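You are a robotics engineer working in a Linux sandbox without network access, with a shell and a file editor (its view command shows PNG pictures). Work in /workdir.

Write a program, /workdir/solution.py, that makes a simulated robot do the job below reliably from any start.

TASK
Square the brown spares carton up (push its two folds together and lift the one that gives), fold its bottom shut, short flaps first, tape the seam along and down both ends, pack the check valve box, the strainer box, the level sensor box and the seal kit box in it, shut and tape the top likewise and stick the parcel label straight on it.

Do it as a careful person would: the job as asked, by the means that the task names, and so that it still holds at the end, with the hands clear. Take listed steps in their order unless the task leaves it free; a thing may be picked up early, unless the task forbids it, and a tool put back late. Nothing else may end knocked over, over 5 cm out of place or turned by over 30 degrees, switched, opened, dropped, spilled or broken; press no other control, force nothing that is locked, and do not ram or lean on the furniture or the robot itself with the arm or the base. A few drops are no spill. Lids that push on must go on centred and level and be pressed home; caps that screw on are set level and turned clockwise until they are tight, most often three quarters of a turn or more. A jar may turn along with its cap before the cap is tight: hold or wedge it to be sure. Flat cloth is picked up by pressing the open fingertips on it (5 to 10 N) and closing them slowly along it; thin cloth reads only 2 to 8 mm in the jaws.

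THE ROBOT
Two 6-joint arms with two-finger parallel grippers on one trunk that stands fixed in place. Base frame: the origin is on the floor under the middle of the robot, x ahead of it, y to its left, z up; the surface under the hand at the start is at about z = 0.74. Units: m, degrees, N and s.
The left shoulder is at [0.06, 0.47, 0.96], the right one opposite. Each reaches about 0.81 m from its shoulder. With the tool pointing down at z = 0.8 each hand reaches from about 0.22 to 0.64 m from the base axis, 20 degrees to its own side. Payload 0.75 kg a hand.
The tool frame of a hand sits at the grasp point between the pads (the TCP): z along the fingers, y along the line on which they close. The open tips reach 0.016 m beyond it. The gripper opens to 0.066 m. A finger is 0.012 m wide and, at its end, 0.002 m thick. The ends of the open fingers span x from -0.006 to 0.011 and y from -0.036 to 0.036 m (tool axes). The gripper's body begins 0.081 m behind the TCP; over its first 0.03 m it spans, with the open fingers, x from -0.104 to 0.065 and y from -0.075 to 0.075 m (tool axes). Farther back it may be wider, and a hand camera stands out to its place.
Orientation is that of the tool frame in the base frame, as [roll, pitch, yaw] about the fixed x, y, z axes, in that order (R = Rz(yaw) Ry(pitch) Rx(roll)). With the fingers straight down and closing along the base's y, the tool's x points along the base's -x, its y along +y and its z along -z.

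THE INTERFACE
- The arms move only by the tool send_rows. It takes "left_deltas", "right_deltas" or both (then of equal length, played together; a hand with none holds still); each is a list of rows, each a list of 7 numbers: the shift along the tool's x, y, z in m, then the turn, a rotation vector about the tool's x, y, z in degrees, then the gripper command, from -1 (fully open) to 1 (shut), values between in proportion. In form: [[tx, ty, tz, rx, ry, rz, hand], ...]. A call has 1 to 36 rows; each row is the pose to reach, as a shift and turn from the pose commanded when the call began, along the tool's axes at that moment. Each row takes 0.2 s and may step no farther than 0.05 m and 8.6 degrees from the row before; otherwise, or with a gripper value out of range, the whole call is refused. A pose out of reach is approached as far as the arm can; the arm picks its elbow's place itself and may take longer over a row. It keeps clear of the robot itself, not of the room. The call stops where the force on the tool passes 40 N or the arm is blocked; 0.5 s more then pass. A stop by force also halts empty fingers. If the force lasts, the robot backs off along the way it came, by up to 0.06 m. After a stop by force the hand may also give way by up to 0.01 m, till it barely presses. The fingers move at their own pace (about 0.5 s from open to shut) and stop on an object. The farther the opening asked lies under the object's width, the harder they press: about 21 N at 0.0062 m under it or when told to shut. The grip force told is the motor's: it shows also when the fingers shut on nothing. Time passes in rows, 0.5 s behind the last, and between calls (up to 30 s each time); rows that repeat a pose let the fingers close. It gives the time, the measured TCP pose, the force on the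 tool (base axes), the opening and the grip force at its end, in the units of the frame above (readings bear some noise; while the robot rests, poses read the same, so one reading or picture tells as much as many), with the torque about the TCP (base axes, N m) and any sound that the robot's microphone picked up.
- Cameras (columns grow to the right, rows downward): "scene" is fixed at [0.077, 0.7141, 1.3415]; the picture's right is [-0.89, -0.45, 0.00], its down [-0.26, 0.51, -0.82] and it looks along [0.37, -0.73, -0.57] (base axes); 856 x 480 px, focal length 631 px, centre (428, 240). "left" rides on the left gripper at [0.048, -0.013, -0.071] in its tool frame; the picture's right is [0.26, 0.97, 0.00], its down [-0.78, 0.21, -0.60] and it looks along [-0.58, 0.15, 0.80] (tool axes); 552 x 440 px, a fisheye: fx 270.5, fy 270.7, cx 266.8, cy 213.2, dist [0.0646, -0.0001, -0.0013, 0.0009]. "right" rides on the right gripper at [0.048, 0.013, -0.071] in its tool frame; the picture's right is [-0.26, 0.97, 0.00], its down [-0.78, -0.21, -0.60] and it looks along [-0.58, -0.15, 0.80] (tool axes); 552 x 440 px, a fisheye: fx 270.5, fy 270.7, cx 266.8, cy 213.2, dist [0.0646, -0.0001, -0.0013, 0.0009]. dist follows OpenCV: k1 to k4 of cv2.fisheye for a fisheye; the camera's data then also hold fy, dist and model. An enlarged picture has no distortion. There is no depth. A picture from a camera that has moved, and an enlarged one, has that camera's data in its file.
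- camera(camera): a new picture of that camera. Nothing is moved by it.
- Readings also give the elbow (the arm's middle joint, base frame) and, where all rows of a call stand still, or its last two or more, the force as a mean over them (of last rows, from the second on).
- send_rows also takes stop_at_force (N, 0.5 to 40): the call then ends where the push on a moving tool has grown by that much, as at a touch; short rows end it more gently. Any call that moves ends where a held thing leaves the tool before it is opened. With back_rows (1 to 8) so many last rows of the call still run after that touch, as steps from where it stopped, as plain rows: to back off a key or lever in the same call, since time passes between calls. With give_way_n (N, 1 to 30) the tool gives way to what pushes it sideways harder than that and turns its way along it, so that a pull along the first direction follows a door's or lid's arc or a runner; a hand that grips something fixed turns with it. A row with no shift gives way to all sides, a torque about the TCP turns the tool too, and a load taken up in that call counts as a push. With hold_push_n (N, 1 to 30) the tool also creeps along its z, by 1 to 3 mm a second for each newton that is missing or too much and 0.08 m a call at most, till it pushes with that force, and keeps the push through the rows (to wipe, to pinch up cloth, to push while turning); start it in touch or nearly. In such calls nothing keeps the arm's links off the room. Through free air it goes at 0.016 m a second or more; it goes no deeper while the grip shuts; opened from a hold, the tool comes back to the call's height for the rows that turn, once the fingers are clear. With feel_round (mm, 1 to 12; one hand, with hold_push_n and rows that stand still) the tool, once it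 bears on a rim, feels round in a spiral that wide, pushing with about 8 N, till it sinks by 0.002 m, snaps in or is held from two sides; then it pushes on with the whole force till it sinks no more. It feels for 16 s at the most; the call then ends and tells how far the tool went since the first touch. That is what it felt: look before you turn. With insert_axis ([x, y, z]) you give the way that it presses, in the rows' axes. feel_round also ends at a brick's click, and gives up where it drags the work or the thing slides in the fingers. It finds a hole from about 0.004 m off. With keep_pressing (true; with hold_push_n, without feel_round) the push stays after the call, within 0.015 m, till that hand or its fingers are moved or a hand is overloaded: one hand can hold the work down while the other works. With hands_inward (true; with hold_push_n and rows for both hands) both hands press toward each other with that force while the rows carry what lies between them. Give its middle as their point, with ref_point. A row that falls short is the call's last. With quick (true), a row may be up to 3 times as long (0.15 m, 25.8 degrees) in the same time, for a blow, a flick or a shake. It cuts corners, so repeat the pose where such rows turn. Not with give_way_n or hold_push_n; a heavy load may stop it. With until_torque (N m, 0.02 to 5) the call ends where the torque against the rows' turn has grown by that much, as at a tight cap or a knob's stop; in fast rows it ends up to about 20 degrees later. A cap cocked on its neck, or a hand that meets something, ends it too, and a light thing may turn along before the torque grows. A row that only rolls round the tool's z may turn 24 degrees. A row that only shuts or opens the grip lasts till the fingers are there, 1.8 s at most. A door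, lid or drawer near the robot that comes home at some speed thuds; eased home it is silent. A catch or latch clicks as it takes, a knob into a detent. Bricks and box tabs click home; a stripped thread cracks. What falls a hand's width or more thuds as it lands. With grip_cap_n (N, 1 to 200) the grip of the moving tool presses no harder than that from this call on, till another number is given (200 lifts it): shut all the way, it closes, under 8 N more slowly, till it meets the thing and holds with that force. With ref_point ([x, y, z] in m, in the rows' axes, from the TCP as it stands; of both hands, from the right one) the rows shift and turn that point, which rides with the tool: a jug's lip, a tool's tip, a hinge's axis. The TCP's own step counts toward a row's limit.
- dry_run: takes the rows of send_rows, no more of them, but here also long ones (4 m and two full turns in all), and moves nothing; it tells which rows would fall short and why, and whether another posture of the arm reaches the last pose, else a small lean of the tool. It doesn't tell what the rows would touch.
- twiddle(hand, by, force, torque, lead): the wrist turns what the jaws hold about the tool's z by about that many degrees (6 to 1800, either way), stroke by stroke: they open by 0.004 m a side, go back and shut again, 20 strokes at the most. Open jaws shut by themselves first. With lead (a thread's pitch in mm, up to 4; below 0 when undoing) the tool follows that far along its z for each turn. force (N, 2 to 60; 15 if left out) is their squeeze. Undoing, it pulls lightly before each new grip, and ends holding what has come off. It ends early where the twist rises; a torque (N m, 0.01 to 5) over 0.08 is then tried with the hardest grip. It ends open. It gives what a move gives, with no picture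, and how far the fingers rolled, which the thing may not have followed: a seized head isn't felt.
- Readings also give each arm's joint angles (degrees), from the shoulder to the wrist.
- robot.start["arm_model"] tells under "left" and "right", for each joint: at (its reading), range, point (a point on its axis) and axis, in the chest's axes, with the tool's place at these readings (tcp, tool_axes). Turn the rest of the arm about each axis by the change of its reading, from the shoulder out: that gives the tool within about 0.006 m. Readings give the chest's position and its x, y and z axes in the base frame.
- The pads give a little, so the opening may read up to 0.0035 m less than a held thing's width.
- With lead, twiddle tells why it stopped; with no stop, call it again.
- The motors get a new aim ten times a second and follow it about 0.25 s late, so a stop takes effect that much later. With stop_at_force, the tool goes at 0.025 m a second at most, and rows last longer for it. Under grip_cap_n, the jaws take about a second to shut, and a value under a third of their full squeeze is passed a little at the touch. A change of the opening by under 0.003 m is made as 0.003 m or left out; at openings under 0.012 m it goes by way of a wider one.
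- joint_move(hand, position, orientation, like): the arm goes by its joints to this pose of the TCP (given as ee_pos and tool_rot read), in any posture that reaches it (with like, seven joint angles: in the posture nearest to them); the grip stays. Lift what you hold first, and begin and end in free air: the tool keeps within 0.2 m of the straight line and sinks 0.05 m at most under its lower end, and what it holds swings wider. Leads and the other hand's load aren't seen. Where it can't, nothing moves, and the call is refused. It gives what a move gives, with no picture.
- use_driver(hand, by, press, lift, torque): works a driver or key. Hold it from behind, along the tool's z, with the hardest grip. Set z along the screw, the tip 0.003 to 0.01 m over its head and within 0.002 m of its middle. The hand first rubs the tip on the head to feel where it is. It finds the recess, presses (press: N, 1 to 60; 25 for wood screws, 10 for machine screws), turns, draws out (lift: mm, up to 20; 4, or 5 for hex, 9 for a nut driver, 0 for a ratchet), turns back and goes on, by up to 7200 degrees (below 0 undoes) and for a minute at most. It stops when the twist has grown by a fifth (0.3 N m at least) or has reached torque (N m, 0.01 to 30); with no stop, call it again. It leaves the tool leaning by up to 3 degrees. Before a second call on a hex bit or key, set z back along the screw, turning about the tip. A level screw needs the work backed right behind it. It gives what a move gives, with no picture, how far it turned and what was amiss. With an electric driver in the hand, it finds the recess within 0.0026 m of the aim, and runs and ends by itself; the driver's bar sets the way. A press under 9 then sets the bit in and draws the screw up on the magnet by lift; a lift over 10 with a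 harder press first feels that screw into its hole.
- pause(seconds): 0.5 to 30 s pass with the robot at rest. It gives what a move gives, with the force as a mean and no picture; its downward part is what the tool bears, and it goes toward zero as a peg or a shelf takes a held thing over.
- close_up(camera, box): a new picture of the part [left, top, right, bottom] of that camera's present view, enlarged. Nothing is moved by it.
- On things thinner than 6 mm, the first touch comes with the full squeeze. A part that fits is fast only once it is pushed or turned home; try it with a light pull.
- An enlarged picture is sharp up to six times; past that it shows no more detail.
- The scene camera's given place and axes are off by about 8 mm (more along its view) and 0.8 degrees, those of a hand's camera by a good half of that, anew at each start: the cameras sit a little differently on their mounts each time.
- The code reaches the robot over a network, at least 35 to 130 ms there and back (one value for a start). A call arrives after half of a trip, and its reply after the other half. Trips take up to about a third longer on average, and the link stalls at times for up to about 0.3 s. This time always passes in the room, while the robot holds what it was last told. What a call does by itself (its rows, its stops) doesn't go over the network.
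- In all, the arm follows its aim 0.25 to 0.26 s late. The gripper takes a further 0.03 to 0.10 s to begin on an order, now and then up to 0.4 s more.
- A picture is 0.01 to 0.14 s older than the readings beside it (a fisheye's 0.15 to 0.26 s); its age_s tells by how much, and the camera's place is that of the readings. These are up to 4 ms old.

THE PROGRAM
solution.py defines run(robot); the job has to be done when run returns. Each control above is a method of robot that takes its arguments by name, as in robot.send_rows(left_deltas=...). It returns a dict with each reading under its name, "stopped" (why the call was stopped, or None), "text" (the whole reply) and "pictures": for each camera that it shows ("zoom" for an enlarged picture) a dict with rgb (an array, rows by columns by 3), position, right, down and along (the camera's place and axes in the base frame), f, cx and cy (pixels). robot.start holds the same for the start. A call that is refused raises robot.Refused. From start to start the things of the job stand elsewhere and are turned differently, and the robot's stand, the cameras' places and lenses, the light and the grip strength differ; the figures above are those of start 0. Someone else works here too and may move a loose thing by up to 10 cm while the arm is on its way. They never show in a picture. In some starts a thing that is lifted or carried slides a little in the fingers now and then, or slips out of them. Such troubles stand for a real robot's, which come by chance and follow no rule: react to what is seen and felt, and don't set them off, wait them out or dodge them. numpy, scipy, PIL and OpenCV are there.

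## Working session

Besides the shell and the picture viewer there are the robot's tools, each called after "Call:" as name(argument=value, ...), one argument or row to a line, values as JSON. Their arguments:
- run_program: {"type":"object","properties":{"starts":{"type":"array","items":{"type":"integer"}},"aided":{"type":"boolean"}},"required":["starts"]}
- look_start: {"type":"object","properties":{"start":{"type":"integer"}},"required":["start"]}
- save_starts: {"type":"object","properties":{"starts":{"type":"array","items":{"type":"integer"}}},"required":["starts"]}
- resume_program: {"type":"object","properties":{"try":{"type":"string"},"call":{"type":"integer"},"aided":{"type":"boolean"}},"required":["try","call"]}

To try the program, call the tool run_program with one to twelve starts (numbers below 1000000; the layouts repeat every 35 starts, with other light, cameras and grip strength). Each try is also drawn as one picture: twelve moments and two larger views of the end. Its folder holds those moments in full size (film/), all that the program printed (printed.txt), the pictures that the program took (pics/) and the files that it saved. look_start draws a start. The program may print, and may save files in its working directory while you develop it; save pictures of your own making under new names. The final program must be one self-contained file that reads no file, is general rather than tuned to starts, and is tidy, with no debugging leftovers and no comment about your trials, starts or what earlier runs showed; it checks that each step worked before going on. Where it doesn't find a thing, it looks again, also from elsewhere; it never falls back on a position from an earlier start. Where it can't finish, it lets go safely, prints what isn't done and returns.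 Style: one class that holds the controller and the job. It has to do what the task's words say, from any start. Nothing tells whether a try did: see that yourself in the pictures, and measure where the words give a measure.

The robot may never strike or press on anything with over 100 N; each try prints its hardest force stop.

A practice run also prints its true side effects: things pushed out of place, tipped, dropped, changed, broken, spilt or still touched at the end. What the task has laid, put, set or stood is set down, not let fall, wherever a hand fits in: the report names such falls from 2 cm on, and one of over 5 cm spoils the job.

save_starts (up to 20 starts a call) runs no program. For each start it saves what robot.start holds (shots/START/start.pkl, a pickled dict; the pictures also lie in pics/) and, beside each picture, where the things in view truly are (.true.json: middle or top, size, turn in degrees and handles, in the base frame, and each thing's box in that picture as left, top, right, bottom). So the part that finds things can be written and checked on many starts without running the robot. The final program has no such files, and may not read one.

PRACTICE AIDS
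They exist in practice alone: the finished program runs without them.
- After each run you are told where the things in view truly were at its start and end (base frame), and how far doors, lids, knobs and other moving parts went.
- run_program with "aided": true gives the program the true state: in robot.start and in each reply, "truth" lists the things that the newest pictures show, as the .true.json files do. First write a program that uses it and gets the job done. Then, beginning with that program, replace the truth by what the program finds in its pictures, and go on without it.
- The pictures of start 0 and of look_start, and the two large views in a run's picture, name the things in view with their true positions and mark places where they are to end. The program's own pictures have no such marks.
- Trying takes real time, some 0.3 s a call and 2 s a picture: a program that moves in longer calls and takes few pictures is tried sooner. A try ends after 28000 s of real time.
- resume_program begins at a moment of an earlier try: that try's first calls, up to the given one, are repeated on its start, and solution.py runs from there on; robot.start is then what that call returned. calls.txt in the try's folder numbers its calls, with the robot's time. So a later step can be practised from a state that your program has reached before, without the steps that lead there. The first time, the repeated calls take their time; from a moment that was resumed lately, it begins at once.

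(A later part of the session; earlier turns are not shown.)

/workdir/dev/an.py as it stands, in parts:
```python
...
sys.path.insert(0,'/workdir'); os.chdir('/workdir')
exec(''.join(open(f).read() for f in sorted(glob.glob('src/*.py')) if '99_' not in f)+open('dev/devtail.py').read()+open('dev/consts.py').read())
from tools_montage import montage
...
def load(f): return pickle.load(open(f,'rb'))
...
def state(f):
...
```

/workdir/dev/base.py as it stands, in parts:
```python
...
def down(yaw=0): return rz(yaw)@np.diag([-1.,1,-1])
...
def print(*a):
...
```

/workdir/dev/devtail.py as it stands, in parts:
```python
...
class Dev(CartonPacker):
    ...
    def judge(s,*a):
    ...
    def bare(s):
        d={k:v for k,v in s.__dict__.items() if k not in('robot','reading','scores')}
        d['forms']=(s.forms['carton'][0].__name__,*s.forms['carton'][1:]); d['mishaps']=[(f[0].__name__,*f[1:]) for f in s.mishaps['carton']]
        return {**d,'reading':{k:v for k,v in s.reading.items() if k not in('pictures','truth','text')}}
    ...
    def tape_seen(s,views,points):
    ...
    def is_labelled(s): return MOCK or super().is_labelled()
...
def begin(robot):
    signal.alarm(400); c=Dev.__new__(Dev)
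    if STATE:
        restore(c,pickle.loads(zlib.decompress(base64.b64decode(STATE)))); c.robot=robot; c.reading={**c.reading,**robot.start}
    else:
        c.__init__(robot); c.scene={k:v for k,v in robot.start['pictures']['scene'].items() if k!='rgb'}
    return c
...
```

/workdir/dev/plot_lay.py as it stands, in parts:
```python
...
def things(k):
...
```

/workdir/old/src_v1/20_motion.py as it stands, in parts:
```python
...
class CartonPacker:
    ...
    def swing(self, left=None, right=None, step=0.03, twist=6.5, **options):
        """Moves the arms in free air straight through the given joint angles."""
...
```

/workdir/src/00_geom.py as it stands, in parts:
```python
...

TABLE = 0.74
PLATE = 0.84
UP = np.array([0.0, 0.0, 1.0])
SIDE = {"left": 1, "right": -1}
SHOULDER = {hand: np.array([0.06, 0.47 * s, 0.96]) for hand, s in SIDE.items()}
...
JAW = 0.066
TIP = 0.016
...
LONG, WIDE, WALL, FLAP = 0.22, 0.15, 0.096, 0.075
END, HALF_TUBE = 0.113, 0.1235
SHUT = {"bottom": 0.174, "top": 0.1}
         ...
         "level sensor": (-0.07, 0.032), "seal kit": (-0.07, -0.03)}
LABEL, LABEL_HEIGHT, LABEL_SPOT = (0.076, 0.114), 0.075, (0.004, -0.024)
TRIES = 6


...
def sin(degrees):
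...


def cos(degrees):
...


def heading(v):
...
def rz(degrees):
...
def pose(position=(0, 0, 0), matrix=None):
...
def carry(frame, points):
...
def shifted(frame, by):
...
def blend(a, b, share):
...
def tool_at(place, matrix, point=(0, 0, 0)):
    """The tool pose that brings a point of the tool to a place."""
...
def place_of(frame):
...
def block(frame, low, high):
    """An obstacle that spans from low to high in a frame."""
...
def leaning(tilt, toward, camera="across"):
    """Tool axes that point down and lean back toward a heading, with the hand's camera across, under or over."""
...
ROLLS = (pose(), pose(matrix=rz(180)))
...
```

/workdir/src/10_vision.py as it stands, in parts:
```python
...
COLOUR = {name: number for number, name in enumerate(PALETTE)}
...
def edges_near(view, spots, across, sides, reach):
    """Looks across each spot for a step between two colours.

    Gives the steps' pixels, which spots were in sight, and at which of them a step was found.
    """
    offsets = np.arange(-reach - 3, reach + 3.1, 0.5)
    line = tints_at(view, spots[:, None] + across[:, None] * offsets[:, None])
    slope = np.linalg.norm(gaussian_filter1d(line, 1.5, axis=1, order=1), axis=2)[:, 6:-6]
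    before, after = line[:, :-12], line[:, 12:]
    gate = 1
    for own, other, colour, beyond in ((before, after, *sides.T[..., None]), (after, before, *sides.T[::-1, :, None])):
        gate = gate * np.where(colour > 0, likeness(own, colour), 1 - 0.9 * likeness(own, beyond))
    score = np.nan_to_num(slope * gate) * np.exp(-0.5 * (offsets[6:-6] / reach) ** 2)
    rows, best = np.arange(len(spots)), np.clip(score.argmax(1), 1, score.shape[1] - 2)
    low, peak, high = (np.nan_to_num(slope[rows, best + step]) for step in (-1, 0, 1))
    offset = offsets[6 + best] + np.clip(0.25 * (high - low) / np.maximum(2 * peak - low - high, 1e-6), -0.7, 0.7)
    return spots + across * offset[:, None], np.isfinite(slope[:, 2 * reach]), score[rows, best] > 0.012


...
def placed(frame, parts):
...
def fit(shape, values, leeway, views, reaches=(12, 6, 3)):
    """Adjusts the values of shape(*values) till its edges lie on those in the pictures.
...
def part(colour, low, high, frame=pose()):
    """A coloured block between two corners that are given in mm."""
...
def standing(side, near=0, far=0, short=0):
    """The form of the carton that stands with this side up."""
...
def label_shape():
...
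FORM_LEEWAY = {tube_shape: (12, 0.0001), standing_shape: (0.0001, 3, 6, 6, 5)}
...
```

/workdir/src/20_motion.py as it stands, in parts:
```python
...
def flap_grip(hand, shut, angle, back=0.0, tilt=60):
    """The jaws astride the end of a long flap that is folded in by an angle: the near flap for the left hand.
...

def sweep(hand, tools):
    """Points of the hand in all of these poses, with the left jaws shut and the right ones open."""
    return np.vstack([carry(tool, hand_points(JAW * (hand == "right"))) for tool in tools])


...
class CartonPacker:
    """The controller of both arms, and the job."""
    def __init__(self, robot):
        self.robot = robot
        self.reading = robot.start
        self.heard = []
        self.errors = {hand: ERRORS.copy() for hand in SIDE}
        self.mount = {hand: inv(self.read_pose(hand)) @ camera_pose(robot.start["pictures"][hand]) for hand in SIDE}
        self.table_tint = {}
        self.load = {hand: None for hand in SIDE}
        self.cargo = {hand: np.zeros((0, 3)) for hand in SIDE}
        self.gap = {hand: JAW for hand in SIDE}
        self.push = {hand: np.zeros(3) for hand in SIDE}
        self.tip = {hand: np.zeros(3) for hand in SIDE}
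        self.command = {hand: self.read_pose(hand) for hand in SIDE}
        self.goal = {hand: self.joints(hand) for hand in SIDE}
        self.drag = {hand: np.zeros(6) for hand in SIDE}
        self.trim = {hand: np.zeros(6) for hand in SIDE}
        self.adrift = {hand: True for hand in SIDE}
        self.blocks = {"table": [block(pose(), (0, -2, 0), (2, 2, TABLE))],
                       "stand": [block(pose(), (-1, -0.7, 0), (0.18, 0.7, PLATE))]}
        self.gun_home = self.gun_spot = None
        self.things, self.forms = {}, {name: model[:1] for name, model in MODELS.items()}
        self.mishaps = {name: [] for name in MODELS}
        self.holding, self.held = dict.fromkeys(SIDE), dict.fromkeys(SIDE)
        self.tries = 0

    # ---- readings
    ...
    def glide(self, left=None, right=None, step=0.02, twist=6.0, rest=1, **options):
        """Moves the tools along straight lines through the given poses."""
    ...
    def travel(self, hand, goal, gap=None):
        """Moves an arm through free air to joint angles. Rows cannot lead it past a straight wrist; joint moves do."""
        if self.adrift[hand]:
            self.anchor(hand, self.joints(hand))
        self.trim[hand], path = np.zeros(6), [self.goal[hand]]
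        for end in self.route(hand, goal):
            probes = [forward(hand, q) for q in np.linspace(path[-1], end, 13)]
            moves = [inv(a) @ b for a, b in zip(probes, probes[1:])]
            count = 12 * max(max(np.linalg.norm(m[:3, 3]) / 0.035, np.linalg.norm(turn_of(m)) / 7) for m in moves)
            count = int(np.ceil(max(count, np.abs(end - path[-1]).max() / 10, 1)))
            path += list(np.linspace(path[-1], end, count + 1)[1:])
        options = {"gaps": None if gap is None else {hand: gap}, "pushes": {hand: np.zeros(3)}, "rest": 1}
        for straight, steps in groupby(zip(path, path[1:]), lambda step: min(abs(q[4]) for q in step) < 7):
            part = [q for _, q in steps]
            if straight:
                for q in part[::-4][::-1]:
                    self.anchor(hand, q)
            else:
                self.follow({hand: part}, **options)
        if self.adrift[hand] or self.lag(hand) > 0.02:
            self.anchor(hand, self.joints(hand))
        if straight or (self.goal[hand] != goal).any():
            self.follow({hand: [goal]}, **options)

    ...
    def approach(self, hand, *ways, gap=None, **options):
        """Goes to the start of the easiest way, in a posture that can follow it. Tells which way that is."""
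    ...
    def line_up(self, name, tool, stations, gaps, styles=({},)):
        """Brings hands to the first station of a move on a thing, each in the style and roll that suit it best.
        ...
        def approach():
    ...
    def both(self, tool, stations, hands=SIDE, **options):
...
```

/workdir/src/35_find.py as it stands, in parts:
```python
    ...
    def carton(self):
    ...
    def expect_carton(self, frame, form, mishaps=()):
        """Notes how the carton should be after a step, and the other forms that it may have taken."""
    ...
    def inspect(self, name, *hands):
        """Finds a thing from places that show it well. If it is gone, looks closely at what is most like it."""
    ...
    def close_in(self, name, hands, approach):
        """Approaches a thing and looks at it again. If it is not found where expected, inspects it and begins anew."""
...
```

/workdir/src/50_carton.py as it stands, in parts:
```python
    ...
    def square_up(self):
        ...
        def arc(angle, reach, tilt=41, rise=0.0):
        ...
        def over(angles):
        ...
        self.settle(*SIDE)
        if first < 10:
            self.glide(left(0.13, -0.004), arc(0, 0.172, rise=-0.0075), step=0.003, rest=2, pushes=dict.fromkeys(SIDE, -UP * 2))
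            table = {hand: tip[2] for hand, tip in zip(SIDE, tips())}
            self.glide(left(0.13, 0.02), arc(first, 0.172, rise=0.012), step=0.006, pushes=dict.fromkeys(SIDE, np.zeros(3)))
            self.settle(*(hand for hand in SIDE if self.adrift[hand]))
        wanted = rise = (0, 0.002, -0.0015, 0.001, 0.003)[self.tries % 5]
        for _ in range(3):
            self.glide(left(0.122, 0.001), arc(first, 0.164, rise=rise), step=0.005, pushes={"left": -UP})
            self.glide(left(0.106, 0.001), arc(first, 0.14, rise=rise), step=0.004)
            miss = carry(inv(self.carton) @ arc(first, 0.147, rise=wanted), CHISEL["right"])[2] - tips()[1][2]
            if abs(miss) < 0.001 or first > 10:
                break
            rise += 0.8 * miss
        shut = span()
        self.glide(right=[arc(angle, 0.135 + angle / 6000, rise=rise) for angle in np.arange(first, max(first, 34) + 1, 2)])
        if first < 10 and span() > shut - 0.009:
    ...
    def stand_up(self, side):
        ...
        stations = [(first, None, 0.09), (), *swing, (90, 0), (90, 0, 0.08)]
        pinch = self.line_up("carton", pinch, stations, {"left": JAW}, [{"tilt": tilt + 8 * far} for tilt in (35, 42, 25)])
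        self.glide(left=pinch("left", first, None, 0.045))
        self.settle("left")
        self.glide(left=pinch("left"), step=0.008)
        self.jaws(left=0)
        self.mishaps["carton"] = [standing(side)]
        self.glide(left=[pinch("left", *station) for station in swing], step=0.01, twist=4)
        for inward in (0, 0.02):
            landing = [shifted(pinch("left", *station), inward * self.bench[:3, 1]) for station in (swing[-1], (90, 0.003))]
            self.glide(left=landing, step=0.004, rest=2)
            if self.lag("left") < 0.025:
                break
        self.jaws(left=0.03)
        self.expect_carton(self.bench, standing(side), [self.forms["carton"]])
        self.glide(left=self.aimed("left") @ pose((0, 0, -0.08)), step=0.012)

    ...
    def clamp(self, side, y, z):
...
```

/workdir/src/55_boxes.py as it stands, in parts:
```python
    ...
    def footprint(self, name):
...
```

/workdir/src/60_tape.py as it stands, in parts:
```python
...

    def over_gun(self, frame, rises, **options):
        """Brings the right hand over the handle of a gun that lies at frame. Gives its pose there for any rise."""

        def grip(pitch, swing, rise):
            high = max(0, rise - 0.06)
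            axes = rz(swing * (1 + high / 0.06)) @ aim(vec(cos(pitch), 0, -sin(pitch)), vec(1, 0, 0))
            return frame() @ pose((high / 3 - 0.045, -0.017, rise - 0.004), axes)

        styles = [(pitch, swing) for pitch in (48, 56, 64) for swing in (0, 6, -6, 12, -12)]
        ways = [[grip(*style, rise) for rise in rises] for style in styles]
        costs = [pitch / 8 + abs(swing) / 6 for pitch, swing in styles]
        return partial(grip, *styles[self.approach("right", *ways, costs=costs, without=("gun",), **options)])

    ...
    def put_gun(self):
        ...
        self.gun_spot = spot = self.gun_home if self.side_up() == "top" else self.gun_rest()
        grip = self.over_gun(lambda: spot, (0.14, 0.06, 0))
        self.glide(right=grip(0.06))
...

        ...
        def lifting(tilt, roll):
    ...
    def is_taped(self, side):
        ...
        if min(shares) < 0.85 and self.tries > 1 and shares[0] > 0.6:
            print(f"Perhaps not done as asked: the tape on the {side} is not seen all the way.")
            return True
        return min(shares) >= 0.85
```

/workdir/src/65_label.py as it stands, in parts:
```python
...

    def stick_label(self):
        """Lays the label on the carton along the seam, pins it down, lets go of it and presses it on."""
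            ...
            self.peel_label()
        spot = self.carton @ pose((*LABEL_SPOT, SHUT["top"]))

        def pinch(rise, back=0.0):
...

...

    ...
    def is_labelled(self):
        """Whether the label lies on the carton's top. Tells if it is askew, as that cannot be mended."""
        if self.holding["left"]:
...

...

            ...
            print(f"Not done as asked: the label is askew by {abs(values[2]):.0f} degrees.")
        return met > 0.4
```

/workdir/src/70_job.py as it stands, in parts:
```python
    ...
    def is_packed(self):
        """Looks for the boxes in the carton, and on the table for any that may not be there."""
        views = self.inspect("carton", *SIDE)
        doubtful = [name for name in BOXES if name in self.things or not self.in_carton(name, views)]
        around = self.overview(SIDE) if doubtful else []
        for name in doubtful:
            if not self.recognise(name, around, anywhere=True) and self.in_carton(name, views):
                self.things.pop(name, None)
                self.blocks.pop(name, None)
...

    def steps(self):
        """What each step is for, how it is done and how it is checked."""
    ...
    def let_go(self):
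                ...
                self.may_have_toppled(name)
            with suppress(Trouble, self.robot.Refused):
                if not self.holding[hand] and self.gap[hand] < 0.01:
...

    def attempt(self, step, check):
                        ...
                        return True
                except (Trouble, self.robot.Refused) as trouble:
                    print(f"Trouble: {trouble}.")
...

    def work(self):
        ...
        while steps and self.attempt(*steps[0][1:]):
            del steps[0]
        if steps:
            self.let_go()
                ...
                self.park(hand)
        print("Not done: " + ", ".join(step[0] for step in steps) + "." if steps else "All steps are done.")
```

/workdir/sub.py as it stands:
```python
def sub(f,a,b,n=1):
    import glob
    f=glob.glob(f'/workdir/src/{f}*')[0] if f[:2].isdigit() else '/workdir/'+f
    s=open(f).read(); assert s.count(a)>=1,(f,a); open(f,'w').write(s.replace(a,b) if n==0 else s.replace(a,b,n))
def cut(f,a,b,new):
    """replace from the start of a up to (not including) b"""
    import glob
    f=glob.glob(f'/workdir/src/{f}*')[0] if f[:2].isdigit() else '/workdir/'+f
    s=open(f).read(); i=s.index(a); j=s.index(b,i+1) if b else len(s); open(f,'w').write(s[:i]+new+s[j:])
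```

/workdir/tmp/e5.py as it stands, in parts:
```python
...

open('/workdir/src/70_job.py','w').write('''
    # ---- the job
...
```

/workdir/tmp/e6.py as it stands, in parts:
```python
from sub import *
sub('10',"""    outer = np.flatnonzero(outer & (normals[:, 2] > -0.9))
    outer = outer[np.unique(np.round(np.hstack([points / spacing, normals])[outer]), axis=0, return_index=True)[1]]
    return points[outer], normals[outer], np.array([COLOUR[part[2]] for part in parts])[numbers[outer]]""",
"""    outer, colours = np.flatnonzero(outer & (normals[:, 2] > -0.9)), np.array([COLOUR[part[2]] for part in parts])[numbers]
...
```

```bash
cd /workdir; cat > tmp/lint.py <<'E'
import ast,re,glob,collections
src=''.join(open(f).read() for f in sorted(glob.glob('src/*.py'))); t=ast.parse(src)
words=collections.Counter(re.findall(r'[A-Za-z_]\w*',src))
for n in ast.walk(t):
    if isinstance(n,(ast.FunctionDef,ast.ClassDef)) and words[n.name]<2 and n.name not in('run','__init__'): print('unused def',n.name)
    if isinstance(n,ast.FunctionDef):
        loads={x.id for x in ast.walk(n) if isinstance(x,ast.Name) and isinstance(x.ctx,ast.Load)}
        st={x.id for x in ast.walk(n) if isinstance(x,ast.Name) and isinstance(x.ctx,ast.Store)}|{a.arg for a in n.args.args}
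        u=st-loads-{'_','self'}
        if u: print('unused in',n.name,u)
for n in t.body:
    if isinstance(n,ast.Assign):
        for x in ast.walk(n.targets[0]):
            if isinstance(x,ast.Name) and words[x.id]<2: print('unused const',x.id)
for a in set(re.findall(r'self\.(\w+)',src)):
    if words[a]<2: print('attr',a)
for f in sorted(glob.glob('src/*.py')):
    for i,l in enumerate(open(f),1):
        if len(l)>121: print(f[4:6],i,l.rstrip())
E
python3 tmp/lint.py; cat tmp/mockout.txt
```

```text
unused in spread {'some'}
unused in edges_near {'other'}
unused in pinch {'hand'}
unused in pinch {'hand'}
00 321         points += [(x, s * y, z) for x in (-0.025, 0.025) for y, z in ((0.075, -0.078), (0.075, -0.105), (0.045, -0.078))]
10 103     outer, colours = np.flatnonzero(outer & (normals[:, 2] > -0.9)), np.array([COLOUR[part[2]] for part in parts])[numbers]
10 352         "label": [(pose(), (-0.084, -0.059, -0.075), (0.022, 0.059, 0)), (pose(), (0, -0.038, -0.05), (0.057, 0.038, 0.002))],
20 115         self.holding[hand], self.load[hand], self.tip[hand], self.cargo[hand] = None, None, np.zeros(3), np.zeros((0, 3))
30 35         hidden = cv2.dilate(hidden, np.ones((7, 7))) | (np.hypot(columns - view["centre"][0], rows - view["centre"][1]) > 305)
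35 68         values, met, _ = fit(parts, (*guess, 0, *values), (step, step, 8, 0.003, *FORM_LEEWAY.get(shape, ())), views, reaches)
35 134         self.blocks["unknown"] = [block(pose(), (0, -1, 0), (1, 1, TABLE + 0.08)), block(pose(), (0.62, -1, 0), (1, 1, 1.05))]
50 9             return blend(self.carton, goal, share) @ tool_at((spots[hand], 0.03 * (len(spots) - 1), z), axes, (0, 0, TIP))
50 14         ways = [[finger("left", *station, **style) @ roll for station in stations] for style in styles for roll in ROLLS]
50 48             self.approach("right", [arc(first, 0.175, rise=0.11), *(arc(angle, WIDE) for angle in np.linspace(first, 90, 4)),
50 58             self.glide(left(0.13, -0.004), arc(0, 0.172, rise=-0.0075), step=0.003, rest=2, pushes=dict.fromkeys(SIDE, -UP * 2))
50 60             self.glide(left(0.13, 0.02), arc(first, 0.172, rise=0.012), step=0.006, pushes=dict.fromkeys(SIDE, np.zeros(3)))
50 71         self.glide(right=[arc(angle, 0.135 + angle / 6000, rise=rise) for angle in np.arange(first, max(first, 34) + 1, 2)])
50 79         self.glide(left=[left(0.135, 0.004), left(0.16, 0.1), left(0.27, 0.15)], step=0.015, pushes={"left": np.zeros(3)})
50 107         tip = self.line_up("carton", tip, stations, {"left": 0, "right": JAW}, [{"toward": way} for way in (0, -20, 20)])
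50 148         pinch = self.line_up("carton", pinch, stations, {"left": JAW}, [{"tilt": tilt + 8 * far} for tilt in (35, 42, 25)])
50 156             landing = [shifted(pinch("left", *station), inward * self.bench[:3, 1]) for station in (swing[-1], (90, 0.003))]
50 217         self.expect_carton(self.carton, standing("top", -42, -42), [standing("top", *pair) for pair in ((-10, -55), (-55, -10))])
50 235         self.both(straddle, bend[18:], pushes={hand: -2 * UP + 1.5 * s * self.carton[:3, 0] for hand, s in SIDE.items()})
50 244         """Pinches and folds both long flaps, takes the carton to the goal and leaves the left hand holding them down."""
50 251             return blend(self.carton, goal, way) @ flap_grip(hand, shut + rise, first + (last - first) * share, back, tilt)
50 304         self.glide(left=self.clamp(side, 0, 0), step=0.004, rest=2, gaps={"left": [0.055, 0.046]}, pushes={"left": -UP * 17})
55 66         spot = spots[self.approach("left", *[[shifted(spot @ held, UP * 0.07), spot @ held] for spot in spots], without=())]
55 78         toward, ring = {hand: heading(SHOULDER[hand] - start[:3, 3]) for hand in SIDE}, carry(start, self.footprint(name))
60 22         grip = self.close_in("gun", ["right"], lambda: self.over_gun(lambda: self.things["gun"], (0.14, 0.06, 0), gap=0.05))
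60 84             place = (0.15 - 0.275 * cos(angle), -0.017 * up, 0.275 * sin(angle) + rise - 0.004 + 0.002 * up - angle / 4000)
60 93             return [handle(self.things["gun"], angle, tilt * (1 - angle / 80), rise, up) @ roll for angle, rise in stations]
60 96             stations = [(80, 0, 0.06), (75, 45, 0.05), *((angle, 20 + angle / 3) for angle in range(70, -1, -10)), (0, 20, 0.12)]
60 102             return styles[self.approach("right", *(lifting(*style) for style in styles), gap=0.05, costs=costs, without=("gun",))]
60 191         roll([(0.06, r - 0.004, 10), (END - 0.01, r, 32), (END + 0.006, r + 0.003, 38)], -UP * 6 + along * 2, step=0.006)
60 218             shares.append(self.tape_seen([view], [(s * END, 0, shut - depth) for depth in np.linspace(0.01, 0.035, 11)]))
65 8             return self.things["label"] @ tool_at((LABEL[1] / 2 - 0.017 + back, 0, rise), leaning(70, swing), (0, 0, TIP))
70 91             return [(f"fold the {side}'s short flaps", partial(self.fold_short_flaps, side), partial(self.shorts_are_in, side)),
```

```bash
cd /workdir; rm -rf old/src_1205; cp -r src old/src_1205; cat > tmp/e37.py <<'E'
from sub import *
import re,glob
# helper for downward pushes
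sub('20','''def sweep(hand, tools):''','''def pressing(force):
    """The pushes with which the moving hands bear down."""
    return dict.fromkeys(SIDE, -UP * force)


def sweep(hand, tools):''')
for f in glob.glob('src/*.py'):
    s=open(f).read()
    s=re.sub(r'pushes=dict\.fromkeys\((?:SIDE|spots), -UP \* (\d+)\)',r'pushes=pressing(\1)',s)
    s=re.sub(r'pushes=dict\.fromkeys\((?:SIDE|spots), np\.zeros\(3\)\)',r'pushes=pressing(0)',s)
    s=re.sub(r'pushes=\{(?:hand|"left"|"right"): np\.zeros\(3\)\}',r'pushes=pressing(0)',s)
    s=re.sub(r'pushes=\{(?:hand|"left"|"right"): -UP \* (\w+)\}',r'pushes=pressing(\1)',s)
    s=s.replace('pushes={"left": -UP}','pushes=pressing(1)@@')
    open(f,'w').write(s)
sub('50','pushes=pressing(1)@@','pushes={"left": -UP}')
sub('20','''"pushes": {hand: np.zeros(3)}, "rest": 1}''','''"pushes": pressing(0), "rest": 1}''')
sub('00','''        points += [(x, s * y, z) for x in (-0.025, 0.025) for y, z in ((0.075, -0.078), (0.075, -0.105), (0.045, -0.078))]
''','''        points += [(x, s * y, z) for x in (-0.025, 0.025)
                   for y, z in ((0.075, -0.078), (0.075, -0.105), (0.045, -0.078))]
''')
sub('00','''LABEL, LABEL_HEIGHT, LABEL_SPOT = (0.076, 0.114), 0.075, (0.004, -0.024)
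TRIES = 6
''','''
# The label's size, its height on the feeder, and where it is aimed on the carton (x, y, yaw).
LABEL, LABEL_HEIGHT, LABEL_SPOT = (0.076, 0.114), 0.075, (0.004, -0.024, 1)

TRIES = 6
''')
sub('00','''TABLE = 0.74
PLATE = 0.84
UP''','''# The heights of the table and of the plate that the arms stand on.
TABLE = 0.74
PLATE = 0.84

# The arms: joint limits (degrees), the joints' give (degrees per N m), the jaws' width and the fingertips' reach.
UP''')
sub('10','''    outer, colours = np.flatnonzero(outer & (normals[:, 2] > -0.9)), np.array([COLOUR[part[2]] for part in parts])[numbers]
''','''    outer = np.flatnonzero(outer & (normals[:, 2] > -0.9))
    colours = np.array([COLOUR[part[2]] for part in parts])[numbers]
''')
sub('10','''    for own, other, colour, beyond in ((before, after, *sides.T[..., None]), (after, before, *sides.T[::-1, :, None])):''','''    for own, colour, beyond in ((before, *sides.T[..., None]), (after, *sides.T[::-1, :, None])):''')
sub('10','''(0.022, 0.059, 0)), (pose(), (0, -0.038''','''(0.022, 0.059, 0)),
                  (pose(), (0, -0.038''')
sub('20','''        self.holding[hand], self.load[hand], self.tip[hand], self.cargo[hand] = None, None, np.zeros(3), np.zeros((0, 3))
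''','''        self.holding[hand] = self.load[hand] = None
        self.tip[hand], self.cargo[hand] = np.zeros(3), np.zeros((0, 3))
''')
sub('30','''        hidden = cv2.dilate(hidden, np.ones((7, 7))) | (np.hypot(columns - view["centre"][0], rows - view["centre"][1]) > 305)
''','''        rim = np.hypot(columns - view["centre"][0], rows - view["centre"][1]) > 305
        hidden = cv2.dilate(hidden, np.ones((7, 7))) | rim
''')
sub('35','''        values, met, _ = fit(parts, (*guess, 0, *values), (step, step, 8, 0.003, *FORM_LEEWAY.get(shape, ())), views, reaches)
''','''        leeway = (step, step, 8, 0.003, *FORM_LEEWAY.get(shape, ()))
        values, met, _ = fit(parts, (*guess, 0, *values), leeway, views, reaches)
''')
sub('35','''(1, 1, TABLE + 0.08)), block(pose(), (0.62''','''(1, 1, TABLE + 0.08)),
                                  block(pose(), (0.62''')
sub('50','''            return blend(self.carton, goal, share) @ tool_at((spots[hand], 0.03 * (len(spots) - 1), z), axes, (0, 0, TIP))
''','''            place = (spots[hand], 0.03 * (len(spots) - 1), z)
            return blend(self.carton, goal, share) @ tool_at(place, axes, (0, 0, TIP))
''')
sub('50','''for station in stations] for style in styles for roll in ROLLS]
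        if self.easiest''','''for station in stations]
                for style in styles for roll in ROLLS]
        if self.easiest''')
sub('50','''            self.approach("right", [arc(first, 0.175, rise=0.11), *(arc(angle, WIDE) for angle in np.linspace(first, 90, 4)),
                                    *over((90, 132))], gap=JAW)
''','''            lifting = [arc(angle, WIDE) for angle in np.linspace(first, 90, 4)]
            self.approach("right", [arc(first, 0.175, rise=0.11), *lifting, *over((90, 132))], gap=JAW)
''')
sub('50','''        self.glide(right=[arc(angle, 0.135 + angle / 6000, rise=rise) for angle in np.arange(first, max(first, 34) + 1, 2)])
''','''        angles = np.arange(first, max(first, 34) + 1, 2)
        self.glide(right=[arc(angle, 0.135 + angle / 6000, rise=rise) for angle in angles])
''')
sub('50','''        tip = self.line_up("carton", tip, stations, {"left": 0, "right": JAW}, [{"toward": way} for way in (0, -20, 20)])
''','''        styles = [{"toward": way} for way in (0, -20, 20)]
        tip = self.line_up("carton", tip, stations, {"left": 0, "right": JAW}, styles)
''')
sub('50','''        pinch = self.line_up("carton", pinch, stations, {"left": JAW}, [{"tilt": tilt + 8 * far} for tilt in (35, 42, 25)])
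''','''        styles = [{"tilt": tilt + 8 * far} for tilt in (35, 42, 25)]
        pinch = self.line_up("carton", pinch, stations, {"left": JAW}, styles)
''')
sub('50','''        for inward in (0, 0.02):
            landing = [shifted(pinch("left", *station), inward * self.bench[:3, 1]) for station in (swing[-1], (90, 0.003))]
            self.glide(left=landing, step=0.004, rest=2)
''','''        landing = [pinch("left", *swing[-1]), pinch("left", 90, 0.003)]
        for inward in (0, 0.02):
            self.glide(left=[shifted(tool, inward * self.bench[:3, 1]) for tool in landing], step=0.004, rest=2)
''')
sub('50','''        self.expect_carton(self.carton, standing("top", -42, -42), [standing("top", *pair) for pair in ((-10, -55), (-55, -10))])
''','''        uneven = [standing("top", -10, -55), standing("top", -55, -10)]
        self.expect_carton(self.carton, standing("top", -42, -42), uneven)
''')
sub('50','''        self.both(straddle, bend[18:], pushes={hand: -2 * UP + 1.5 * s * self.carton[:3, 0] for hand, s in SIDE.items()})
''','''        pushes = {hand: -2 * UP + 1.5 * s * self.carton[:3, 0] for hand, s in SIDE.items()}
        self.both(straddle, bend[18:], pushes=pushes)
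''')
sub('50','''takes the carton to the goal and leaves the left hand holding them down."""''','''takes the carton to the goal and holds them down with the left hand."""''')
sub('50','''            return blend(self.carton, goal, way) @ flap_grip(hand, shut + rise, first + (last - first) * share, back, tilt)
''','''            angle = first + (last - first) * share
            return blend(self.carton, goal, way) @ flap_grip(hand, shut + rise, angle, back, tilt)
''')
sub('50','''        self.glide(left=self.clamp(side, 0, 0), step=0.004, rest=2, gaps={"left": [0.055, 0.046]}, pushes=pressing(17))
''','''        self.glide(left=self.clamp(side, 0, 0), step=0.004, rest=2, gaps={"left": [0.055, 0.046]}, pushes=pressing(17))
''')
sub('55','''        spot = spots[self.approach("left", *[[shifted(spot @ held, UP * 0.07), spot @ held] for spot in spots], without=())]
''','''        ways = [[shifted(spot @ held, UP * 0.07), spot @ held] for spot in spots]
        spot = spots[self.approach("left", *ways, without=())]
''')
sub('55','''        toward, ring = {hand: heading(SHOULDER[hand] - start[:3, 3]) for hand in SIDE}, carry(start, self.footprint(name))
''','''        toward = {hand: heading(SHOULDER[hand] - start[:3, 3]) for hand in SIDE}
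        ring = carry(start, self.footprint(name))
''')
sub('60','''        grip = self.close_in("gun", ["right"], lambda: self.over_gun(lambda: self.things["gun"], (0.14, 0.06, 0), gap=0.05))
''','''        grip = self.close_in("gun", ["right"], partial(self.over_gun, lambda: self.things["gun"], gap=0.05))
''')
sub('60','''self.over_gun(lambda: spot, (0.14, 0.06, 0))''','''self.over_gun(lambda: spot)''')
sub('60','''    def over_gun(self, frame, rises, **options):
        """Brings the right hand over the handle of a gun that lies at frame. Gives''','''    def over_gun(self, frame, **options):
        """Brings the right hand over the handle of a gun that lies at frame(). Gives''')
sub('60','''for rise in rises] for style in styles]''','''for rise in (0.14, 0.06, 0)] for style in styles]''')
sub('60','''            place = (0.15 - 0.275 * cos(angle), -0.017 * up, 0.275 * sin(angle) + rise - 0.004 + 0.002 * up - angle / 4000)
''','''            height = 0.275 * sin(angle) + rise - 0.004 + 0.002 * up - angle / 4000
            place = (0.15 - 0.275 * cos(angle), -0.017 * up, height)
''')
sub('60','''rise, up) @ roll for angle, rise in stations]''','''rise, up) @ roll
                    for angle, rise in stations]''')
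sub('60','''            stations = [(80, 0, 0.06), (75, 45, 0.05), *((angle, 20 + angle / 3) for angle in range(70, -1, -10)), (0, 20, 0.12)]
''','''            lowering = [(angle, 20 + angle / 3) for angle in range(70, -1, -10)]
            stations = [(80, 0, 0.06), (75, 45, 0.05), *lowering, (0, 20, 0.12)]
''')
sub('60','''            return styles[self.approach("right", *(lifting(*style) for style in styles), gap=0.05, costs=costs, without=("gun",))]
''','''            ways = [lifting(*style) for style in styles]
            return styles[self.approach("right", *ways, gap=0.05, costs=costs, without=("gun",))]
''')
sub('60','''(END + 0.006, r + 0.003, 38)], -UP * 6''','''(END + 0.006, r + 0.003, 38)],
             -UP * 6''')
sub('60','''            shares.append(self.tape_seen([view], [(s * END, 0, shut - depth) for depth in np.linspace(0.01, 0.035, 11)]))
''','''            tail = [(s * END, 0, shut - depth) for depth in np.linspace(0.01, 0.035, 11)]
            shares.append(self.tape_seen([view], tail))
''')
sub('60','''            print(f"Perhaps not done as asked: the tape on the {side} is not seen all the way.")
''','''            self.flaws.append(f"the tape on the {side} is not seen all the way")
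''')
sub('65','''            return self.things["label"] @ tool_at((LABEL[1] / 2 - 0.017 + back, 0, rise), leaning(70, swing), (0, 0, TIP))
''','''            place = (LABEL[1] / 2 - 0.017 + back, 0, rise)
            return self.things["label"] @ tool_at(place, leaning(70, swing), (0, 0, TIP))
''')
sub('65','''        spot = self.carton @ pose((*LABEL_SPOT, SHUT["top"]))
''','''        spot = self.on_lid(*LABEL_SPOT)
''')
sub('65','''    def stick_label(self):''','''    def on_lid(self, x, y, yaw):
        return self.carton @ pose((x, y, SHUT["top"]), rz(yaw))

    def stick_label(self):''')
cut('65','''        views = self.inspect("carton", *SIDE)

        def label''','''        return met > 0.4''','''        views = self.inspect("carton", *SIDE)
        (_, _, yaw), met, _ = fit(lambda *spot: placed(self.on_lid(*spot), label_shape()), LABEL_SPOT,
                                  (0.02, 0.02, 8), views, (24, 12, 6, 3))
        if met > 0.4 and abs(yaw) > 7:
            self.flaws.append(f"the label is askew by {abs(yaw):.0f} degrees")
''')
sub('65','''Tells if it is askew, as that cannot be mended.''','''Notes if it is askew, as that cannot be mended.''')
sub('20','''        self.tries = 0
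''','''        self.tries, self.flaws = 0, []
        self.faults = (Trouble, robot.Refused, ValueError, LookupError)
''')
sub('70','''            return [(f"fold the {side}'s short flaps", partial(self.fold_short_flaps, side), partial(self.shorts_are_in, side)),
''','''            return [(f"fold the {side}'s short flaps", partial(self.fold_short_flaps, side),
                     partial(self.shorts_are_in, side)),
''')
s=open('src/70_job.py').read()
s=s.replace('suppress(Trouble, self.robot.Refused)','suppress(*self.faults)').replace('except (Trouble, self.robot.Refused) as','except self.faults as')
open('src/70_job.py','w').write(s)
sub('70','''            del steps[0]
''','''            print(f"Done: {steps.pop(0)[0]}.")
''')
sub('70','''        print("Not done: " + ", ".join(step[0] for step in steps) + "." if steps else "All steps are done.")
''','''        for flaw in self.flaws:
            print(f"Not as asked: {flaw}.")
        if steps:
            print(f"Not done: {', '.join(step[0] for step in steps)}.")
''')
E
PYTHONPATH=. python3 tmp/e37.py; python3 tmp/lint.py; cat tmp/mockout.txt; diff <(cat old/src_1205/*.py) <(cat src/*.py) | grep "pressing" | cut -c1-150; grep -n "tabletop\|self.bench =\|self.bench$" src/20_motion.py
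```

```text
unused in spread {'some'}
unused in pinch {'hand'}
unused in pinch {'hand'}
2 ok t=1237
11 ok t=1194
16 ok t=1192
18 ok t=1164
33 ok t=1216
14 ok t=1167

 2 places [(0.38, -0.16, 112), (0.36, -0.06, 93), (0.36, -0.02, 100)] edge 0.27 tapet {r stand tape_sea: -4} 
 11 places [(0.36, -0.05, 101), (0.38, -0.08, 93), (0.38, -0.03, 100)] edge 0.27 tapet {r stand tape_sea: -4} 
 16 places [(0.37, -0.12, 84), (0.37, -0.12, 84), (0.36, -0.05, 100)] edge 0.22 square {l label drag_box: -2} tapet {r stand tape_sea: -4} 
 18 places [(0.33, -0.2, 90), (0.3, -0.2, 93), (0.3, -0.06, 100)] edge 0.22 square {r gun square_u: 1} tapet {r stand tape_sea: -4} 
 33 places [(0.4, -0.14, 81), (0.32, -0.09, 100), (0.36, -0.05, 100)] edge 0.22 tapet {r stand tape_sea: -4} 
 14 places [(0.42, -0.18, 92), (0.38, -0.09, 93), (0.36, -0.05, 100)] edge 0.22 tapet {r stand tape_sea: -4} 
> def pressing(force):
>         options = {"gaps": None if gap is None else {hand: gap}, "pushes": pressing(0), "rest": 1}
>         self.glide(**{hand: shifted(self.aimed(hand), by)}, step=0.012, pushes=pressing(0))
>         self.both(finger, sliding[:1], spots, step=0.003, pushes=pressing(4))
>         self.both(finger, [(0.02, 1), (0.07, 1)], spots, step=0.01, pushes=pressing(0))
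>             self.glide(left(0.13, -0.004), arc(0, 0.172, rise=-0.0075), step=0.003, rest=2, pushes=pressing(2))
>             self.glide(left(0.13, 0.02), arc(first, 0.172, rise=0.012), step=0.006, pushes=pressing(0))
>         self.glide(left=[left(0.135, 0.004), left(0.16, 0.1), left(0.27, 0.15)], step=0.015, pushes=pressing(0))
>         self.both(finger, bend[:4], step=0.005, pushes=pressing(3))
>         self.both(finger, [*bend[:3:-2], (15, 0.015, 0.07), (5, 0.02, 0.13)], pushes=pressing(0))
>         self.both(straddle, [*bend[:12:-3], (40, 0.035)], pushes=pressing(0))
>                    gaps={"left": [JAW, JAW, 0.055]}, pushes=pressing(6))
>         self.glide(left=self.clamp(side, 0, 0), step=0.004, rest=2, gaps={"left": [0.055, 0.046]}, pushes=pressing(17))
>         self.both(drag, [(0,)], [hand], step=0.003, pushes=pressing(5))
>         self.glide(left=corner(0), step=0.002, pushes=pressing(12))
>             self.glide(right=fingers(x, y, 0.012), pushes=pressing(0))
>             self.glide(right=fingers(x, y, 0), step=0.004, pushes=pressing(force))
```

```bash
cd /workdir; python3 - <<'E'
s=open('dev/devtail.py').read()
s=s.replace("if k not in('robot','reading','scores')}","if k not in('robot','reading','scores','faults')}")
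s=s.replace("c.robot=robot; c.reading=","c.robot=robot; c.faults=(Trouble,robot.Refused,ValueError,LookupError); c.flaws=[]; c.reading=")
open('dev/devtail.py','w').write(s)
E
./mockall "0 18" "12 28"; cat > tmp/a6.py <<'E'
exec(open('dev/an.py').read())
c,name,views=state('runs/071_start173/r0539cart.pkl'); c.flaws=[]; c.inspect=lambda *a:views
print(CartonPacker.is_labelled(c),c.flaws, fit(lambda *spot: placed(c.on_lid(*spot), label_shape()), LABEL_SPOT,(0.02, 0.02, 8), views, (24, 12, 6, 3)))
print([round(x,2) for x in (c.judge('carton',place_of(c.carton),c.forms['carton'],views)[0],)])
E
OMP_NUM_THREADS=1 timeout 100 python3 tmp/a6.py
```

```text
0 ok t=1173
18 ok t=1163
12 ok t=1136
28 ok t=1152

 0 places [(0.31, -0.12, 105), (0.33, -0.09, 93), (0.34, -0.0, 100)] edge 0.19 tapet {r stand tape_sea: -4} 
 18 places [(0.33, -0.2, 90), (0.3, -0.2, 93), (0.3, -0.06, 100)] edge 0.22 square {r gun square_u: 1} tapet {r stand tape_sea: -4} 
 12 places [(0.44, -0.04, 98), (0.38, -0.09, 93), (0.36, -0.05, 100)] edge 0.22 tapet {r stand tape_sea: -4} 
 28 places [(0.38, -0.12, 114), (0.38, -0.09, 93), (0.36, -0.05, 100)] edge 0.22 tapet {r stand tape_sea: -4} 
True [] (array([ 0.0007, -0.0172, -2.6991]), np.float64(0.8848920863309353), array([0.0005, 0.0004, 0.5786]))
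[np.float64(0.53)]
```

```bash
cd /workdir; ./mk final; cp solution.py old/final_1155.py; wc -l solution.py; tail -32 solution.py; grep -n "open(\|pickle\|import " solution.py
```

```text
2302 solution.py
                if self.holding[hand] in MODELS:
                    put()

    def attempt(self, step, check):
        """Does a step till it is seen to have worked, and tells whether it did."""
        for self.tries in range(TRIES):
            for action in (step, check):
                try:
                    if action() and action is check:
                        return True
                except self.faults as trouble:
                    print(f"Trouble: {trouble}.")
                    self.let_go()
        return False

    def work(self):
        steps = self.steps()
        while steps and self.attempt(*steps[0][1:]):
            print(f"Done: {steps.pop(0)[0]}.")
        if steps:
            self.let_go()
        for hand in SIDE:
            with suppress(*self.faults):
                self.park(hand)
        for flaw in self.flaws:
            print(f"Not as asked: {flaw}.")
        if steps:
            print(f"Not done: {', '.join(step[0] for step in steps)}.")


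def run(robot):
    CartonPacker(robot).work()
2:from contextlib import suppress
3:from functools import lru_cache, partial
4:from itertools import groupby
6:import cv2
7:import numpy as np
8:from scipy.ndimage import gaussian_filter1d
9:from scipy.spatial.distance import cdist
10:from scipy.spatial.transform import Rotation
2214:    def is_wide_open(self):
```

Call:
run_program(
  starts=[187,188,190,192,193,194,197,198,199,200,201,203],
  aided=false,
)

```text
start 187: the program ran to its end; ended at 1167 s after 490 calls; force stops 0; side effects: none; picture: runs/075_start187/film.png
truly, at the start (base frame, m): brown spares carton middle [0.445, -0.037, 0.742], turned -82.0 degrees; check valve box middle [0.332, 0.134, 0.757], turned 88.0 degrees; brown spares carton inside top [0.403, -0.042, 0.818], turned -82.0 degrees; strainer box middle [0.322, 0.302, 0.76], turned -113.0 degrees; level sensor box middle [0.477, 0.2, 0.755], turned -67.0 degrees; seal kit box middle [0.427, 0.319, 0.754], turned -47.0 degrees; parcel label middle [0.599, 0.219, 0.815], turned -84.0 degrees; brown spares carton left bottom flap middle [0.359, -0.013, 0.748], turned to 0.0 degrees (shut 90.0, open 0.0); brown spares carton front bottom flap middle [0.36, -0.048, 0.742], turned to 0.0 degrees (shut 90.0, open 0.0); label feeder middle [0.624, 0.221, 0.777], turned -84.0 degrees; brown spares carton left wall middle [0.44, -0.002, 0.748], turned to 2.0 degrees (shut 90.0, open 0.0); brown spares carton back bottom flap middle [0.38, -0.197, 0.751], turned to 0.0 degrees (shut 90.0, open 0.0); brown spares carton right bottom flap middle [0.389, -0.231, 0.744], turned to -0.0 degrees (shut 90.0, open 0.0); brown spares carton back wall middle [0.466, -0.185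, 0.751], turned to 178.0 degrees (shut 90.0, open 0.0); brown spares carton left top flap middle [0.522, 0.009, 0.748], turned to 0.0 degrees (shut 90.0, open 0.0); brown spares carton front top flap middle [0.531, -0.025, 0.742], turned to 0.0 degrees (shut 90.0, open 0.0)
truly, at the end (base frame, m): brown spares carton middle [0.44, -0.175, 0.79], turned -53.0 degrees; parcel label middle [0.394, -0.201, 0.84], turned -141.0 degrees; brown spares carton right top flap middle [0.424, -0.282, 0.834], turned to 90.0 degrees (shut 90.0, open 0.0); brown spares carton back top flap middle [0.349, -0.247, 0.838], turned to 90.0 degrees (shut 90.0, open 0.0); brown spares carton right wall middle [0.447, -0.312, 0.79], turned to 89.2 degrees (shut 90.0, open 0.0); brown spares carton back wall middle [0.319, -0.27, 0.79], turned to 90.8 degrees (shut 90.0, open 0.0)
truly, parts that move: brown spares carton left bottom flap turns from 90 (shut) to 0 (open) degrees: 0 at the start, 0 to 148.4 on the way, 89.7 at the end; brown spares carton front bottom flap turns from 90 (shut) to 0 (open) degrees: 0 at the start, -0.9 to 90.4 on the way, 90 at the end; brown spares carton left wall turns from 90 (shut) to 0 (open) degrees: 2 at the start, 2 to 135 on the way, 89.2 at the end; brown spares carton back bottom flap turns from 90 (shut) to 0 (open) degrees: 0 at the start, -13.8 to 90.4 on the way, 90 at the end; brown spares carton right bottom flap turns from 90 (shut) to 0 (open) degrees: -0 at the start, -0 to 144.9 on the way, 89.7 at the end; brown spares carton back wall turns from 90 (shut) to 0 (open) degrees: 178 at the start, 45 to 178 on the way, 90.8 at the end; brown spares carton left top flap turns from 90 (shut) to 0 (open) degrees: 0 at the start, 0 to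 143.3 on the way, 90 at the end; brown spares carton front top flap turns from 90 (shut) to 0 (open) degrees: 0 at the start, -75.4 to 90.3 on the way, 90.3 at the end
Done: find the things.
Done: square the carton up.
Done: stand it bottom up.
Done: fold the bottom's short flaps.
Done: shut and tape the bottom.
Done: put the tape gun aside.
Done: lay the carton on its side.
Done: stand it upright.
Done: open it wide.
Done: pack the boxes.
Done: fold the top's short flaps.
Done: shut and tape the top.
Done: stick the label on.
Done: put the tape gun back.

start 188: the program ran to its end; ended at 1357 s after 570 calls; force stops 0; side effects: none; picture: runs/075_start188/film.png
truly, at the start (base frame, m): check valve box middle [0.41, 0.004, 0.757], turned 83.0 degrees; brown spares carton inside top [0.481, -0.224, 0.818], turned -89.0 degrees; strainer box middle [0.489, 0.052, 0.76], turned 23.0 degrees; level sensor box middle [0.537, -0.048, 0.755], turned 94.0 degrees; seal kit box middle [0.334, 0.209, 0.754], turned 17.0 degrees; parcel label middle [0.613, 0.112, 0.815], turned -127.0 degrees; brown spares carton back bottom flap middle [0.441, -0.375, 0.751], turned to 0.0 degrees (shut 90.0, open 0.0); brown spares carton front bottom flap middle [0.437, -0.225, 0.742], turned to 0.0 degrees (shut 90.0, open 0.0); brown spares carton left bottom flap middle [0.44, -0.19, 0.748], turned to 0.0 degrees (shut 90.0, open 0.0); brown spares carton back wall middle [0.527, -0.373, 0.751], turned to 178.0 degrees (shut 90.0, open 0.0); brown spares carton right bottom flap middle [0.445, -0.41, 0.744], turned to -0.0 degrees (shut 90.0, open 0.0); brown spares carton left wall middle [0.522, -0.188, 0.748], turned to 2.0 degrees (shut 90.0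, open 0.0); brown spares carton right wall middle [0.528, -0.408, 0.744], turned to 2.0 degrees (shut 90.0, open 0.0); brown spares carton back top flap middle [0.613, -0.371, 0.751], turned to 0.0 degrees (shut 90.0, open 0.0); brown spares carton front top flap middle [0.61, -0.221, 0.742], turned to 0.0 degrees (shut 90.0, open 0.0); brown spares carton left top flap middle [0.605, -0.186, 0.748], turned to 0.0 degrees (shut 90.0, open 0.0)
truly, at the end (base frame, m): brown spares carton middle [0.458, -0.179, 0.79], turned -54.0 degrees; parcel label middle [0.413, -0.205, 0.84], turned -143.0 degrees; brown spares carton right top flap middle [0.439, -0.285, 0.834], turned to 90.0 degrees (shut 90.0, open 0.0); brown spares carton back top flap middle [0.365, -0.249, 0.838], turned to 90.0 degrees (shut 90.0, open 0.0); brown spares carton right wall middle [0.462, -0.315, 0.79], turned to 89.6 degrees (shut 90.0, open 0.0); brown spares carton back wall middle [0.334, -0.271, 0.79], turned to 90.4 degrees (shut 90.0, open 0.0)
truly, parts that move: brown spares carton back bottom flap turns from 90 (shut) to 0 (open) degrees: 0 at the start, -14 to 90.3 on the way, 90 at the end; brown spares carton front bottom flap turns from 90 (shut) to 0 (open) degrees: 0 at the start, -0.3 to 90.3 on the way, 90 at the end; brown spares carton left bottom flap turns from 90 (shut) to 0 (open) degrees: 0 at the start, 0 to 142.6 on the way, 89.7 at the end; brown spares carton back wall turns from 90 (shut) to 0 (open) degrees: 178 at the start, 45 to 178 on the way, 90.4 at the end; brown spares carton right bottom flap turns from 90 (shut) to 0 (open) degrees: -0 at the start, -0 to 142.9 on the way, 89.7 at the end; brown spares carton left wall turns from 90 (shut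) to 0 (open) degrees: 2 at the start, 2 to 135 on the way, 89.6 at the end; brown spares carton right wall turns from 90 (shut) to 0 (open) degrees: 2 at the start, 2 to 135 on the way, 89.6 at the end; brown spares carton back top flap turns from 90 (shut) to 0 (open) degrees: 0 at the start, -73.2 to 90.3 on the way, 90 at the end
Done: find the things.
Done: square the carton up.
Done: stand it bottom up.
Done: fold the bottom's short flaps.
Done: shut and tape the bottom.
Done: put the tape gun aside.
Done: lay the carton on its side.
Done: stand it upright.
Done: open it wide.
Trouble: the seal kit is no longer where it was.
Done: pack the boxes.
Done: fold the top's short flaps.
Done: shut and tape the top.
Done: stick the label on.
Done: put the tape gun back.

start 190: the program ran to its end; ended at 1217 s after 516 calls; force stops 0; side effects: none; picture: runs/075_start190/film.png
truly, at the start (base frame, m): check valve box middle [0.343, -0.013, 0.757], turned -154.0 degrees; brown spares carton inside top [0.49, -0.136, 0.818], turned -93.0 degrees; strainer box middle [0.408, 0.089, 0.76], turned 13.0 degrees; level sensor box middle [0.506, 0.102, 0.755], turned -96.0 degrees; seal kit box middle [0.356, 0.27, 0.754], turned 72.0 degrees; parcel label middle [0.609, 0.097, 0.815], turned -80.0 degrees; brown spares carton left bottom flap middle [0.452, -0.099, 0.748], turned to 0.0 degrees (shut 90.0, open 0.0); brown spares carton front bottom flap middle [0.446, -0.134, 0.742], turned to 0.0 degrees (shut 90.0, open 0.0); label feeder middle [0.634, 0.102, 0.777], turned -80.0 degrees; brown spares carton back bottom flap middle [0.439, -0.283, 0.751], turned to 0.0 degrees (shut 90.0, open 0.0); brown spares carton left wall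 middle [0.534, -0.103, 0.748], turned to 2.0 degrees (shut 90.0, open 0.0); brown spares carton right bottom flap middle [0.441, -0.319, 0.744], turned to -0.0 degrees (shut 90.0, open 0.0); brown spares carton back wall middle [0.525, -0.287, 0.751], turned to 178.0 degrees (shut 90.0, open 0.0); brown spares carton left top flap middle [0.616, -0.106, 0.748], turned to 0.0 degrees (shut 90.0, open 0.0); brown spares carton right wall middle [0.523, -0.323, 0.744], turned to 2.0 degrees (shut 90.0, open 0.0)
truly, at the end (base frame, m): brown spares carton middle [0.438, -0.176, 0.79], turned -55.0 degrees; parcel label middle [0.39, -0.201, 0.84], turned -144.0 degrees; brown spares carton right top flap middle [0.417, -0.281, 0.834], turned to 90.0 degrees (shut 90.0, open 0.0); brown spares carton back top flap middle [0.344, -0.243, 0.838], turned to 90.0 degrees (shut 90.0, open 0.0); brown spares carton right wall middle [0.439, -0.312, 0.79], turned to 89.5 degrees (shut 90.0, open 0.0); brown spares carton back wall middle [0.312, -0.265, 0.79], turned to 90.5 degrees (shut 90.0, open 0.0); blue tape gun middle [0.508, -0.513, 0.769], turned 25.0 degrees
truly, parts that move: brown spares carton left bottom flap turns from 90 (shut) to 0 (open) degrees: 0 at the start, 0 to 145.4 on the way, 89.7 at the end; brown spares carton front bottom flap turns from 90 (shut) to 0 (open) degrees: 0 at the start, -2.3 to 90.3 on the way, 90 at the end; brown spares carton back bottom flap turns from 90 (shut) to 0 (open) degrees: 0 at the start, -13.7 to 90.3 on the way, 90 at the end; brown spares carton left wall turns from 90 (shut) to 0 (open) degrees: 2 at the start, 2 to 135 on the way, 89.5 at the end; brown spares carton right bottom flap turns from 90 (shut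) to 0 (open) degrees: -0 at the start, -0 to 142.7 on the way, 89.7 at the end; brown spares carton back wall turns from 90 (shut) to 0 (open) degrees: 178 at the start, 45 to 178 on the way, 90.5 at the end; brown spares carton left top flap turns from 90 (shut) to 0 (open) degrees: 0 at the start, 0 to 145.5 on the way, 90 at the end; brown spares carton right wall turns from 90 (shut) to 0 (open) degrees: 2 at the start, 2 to 135 on the way, 89.5 at the end
Done: find the things.
Trouble: the strainer is no longer where it was.
Done: square the carton up.
Done: stand it bottom up.
Done: fold the bottom's short flaps.
Done: shut and tape the bottom.
Done: put the tape gun aside.
Done: lay the carton on its side.
Done: stand it upright.
Done: open it wide.
Done: pack the boxes.
Done: fold the top's short flaps.
Done: shut and tape the top.
Done: stick the label on.
Done: put the tape gun back.

start 192: the program ran to its end; ended at 1386 s after 575 calls; force stops 0; side effects: none; picture: runs/075_start192/film.png
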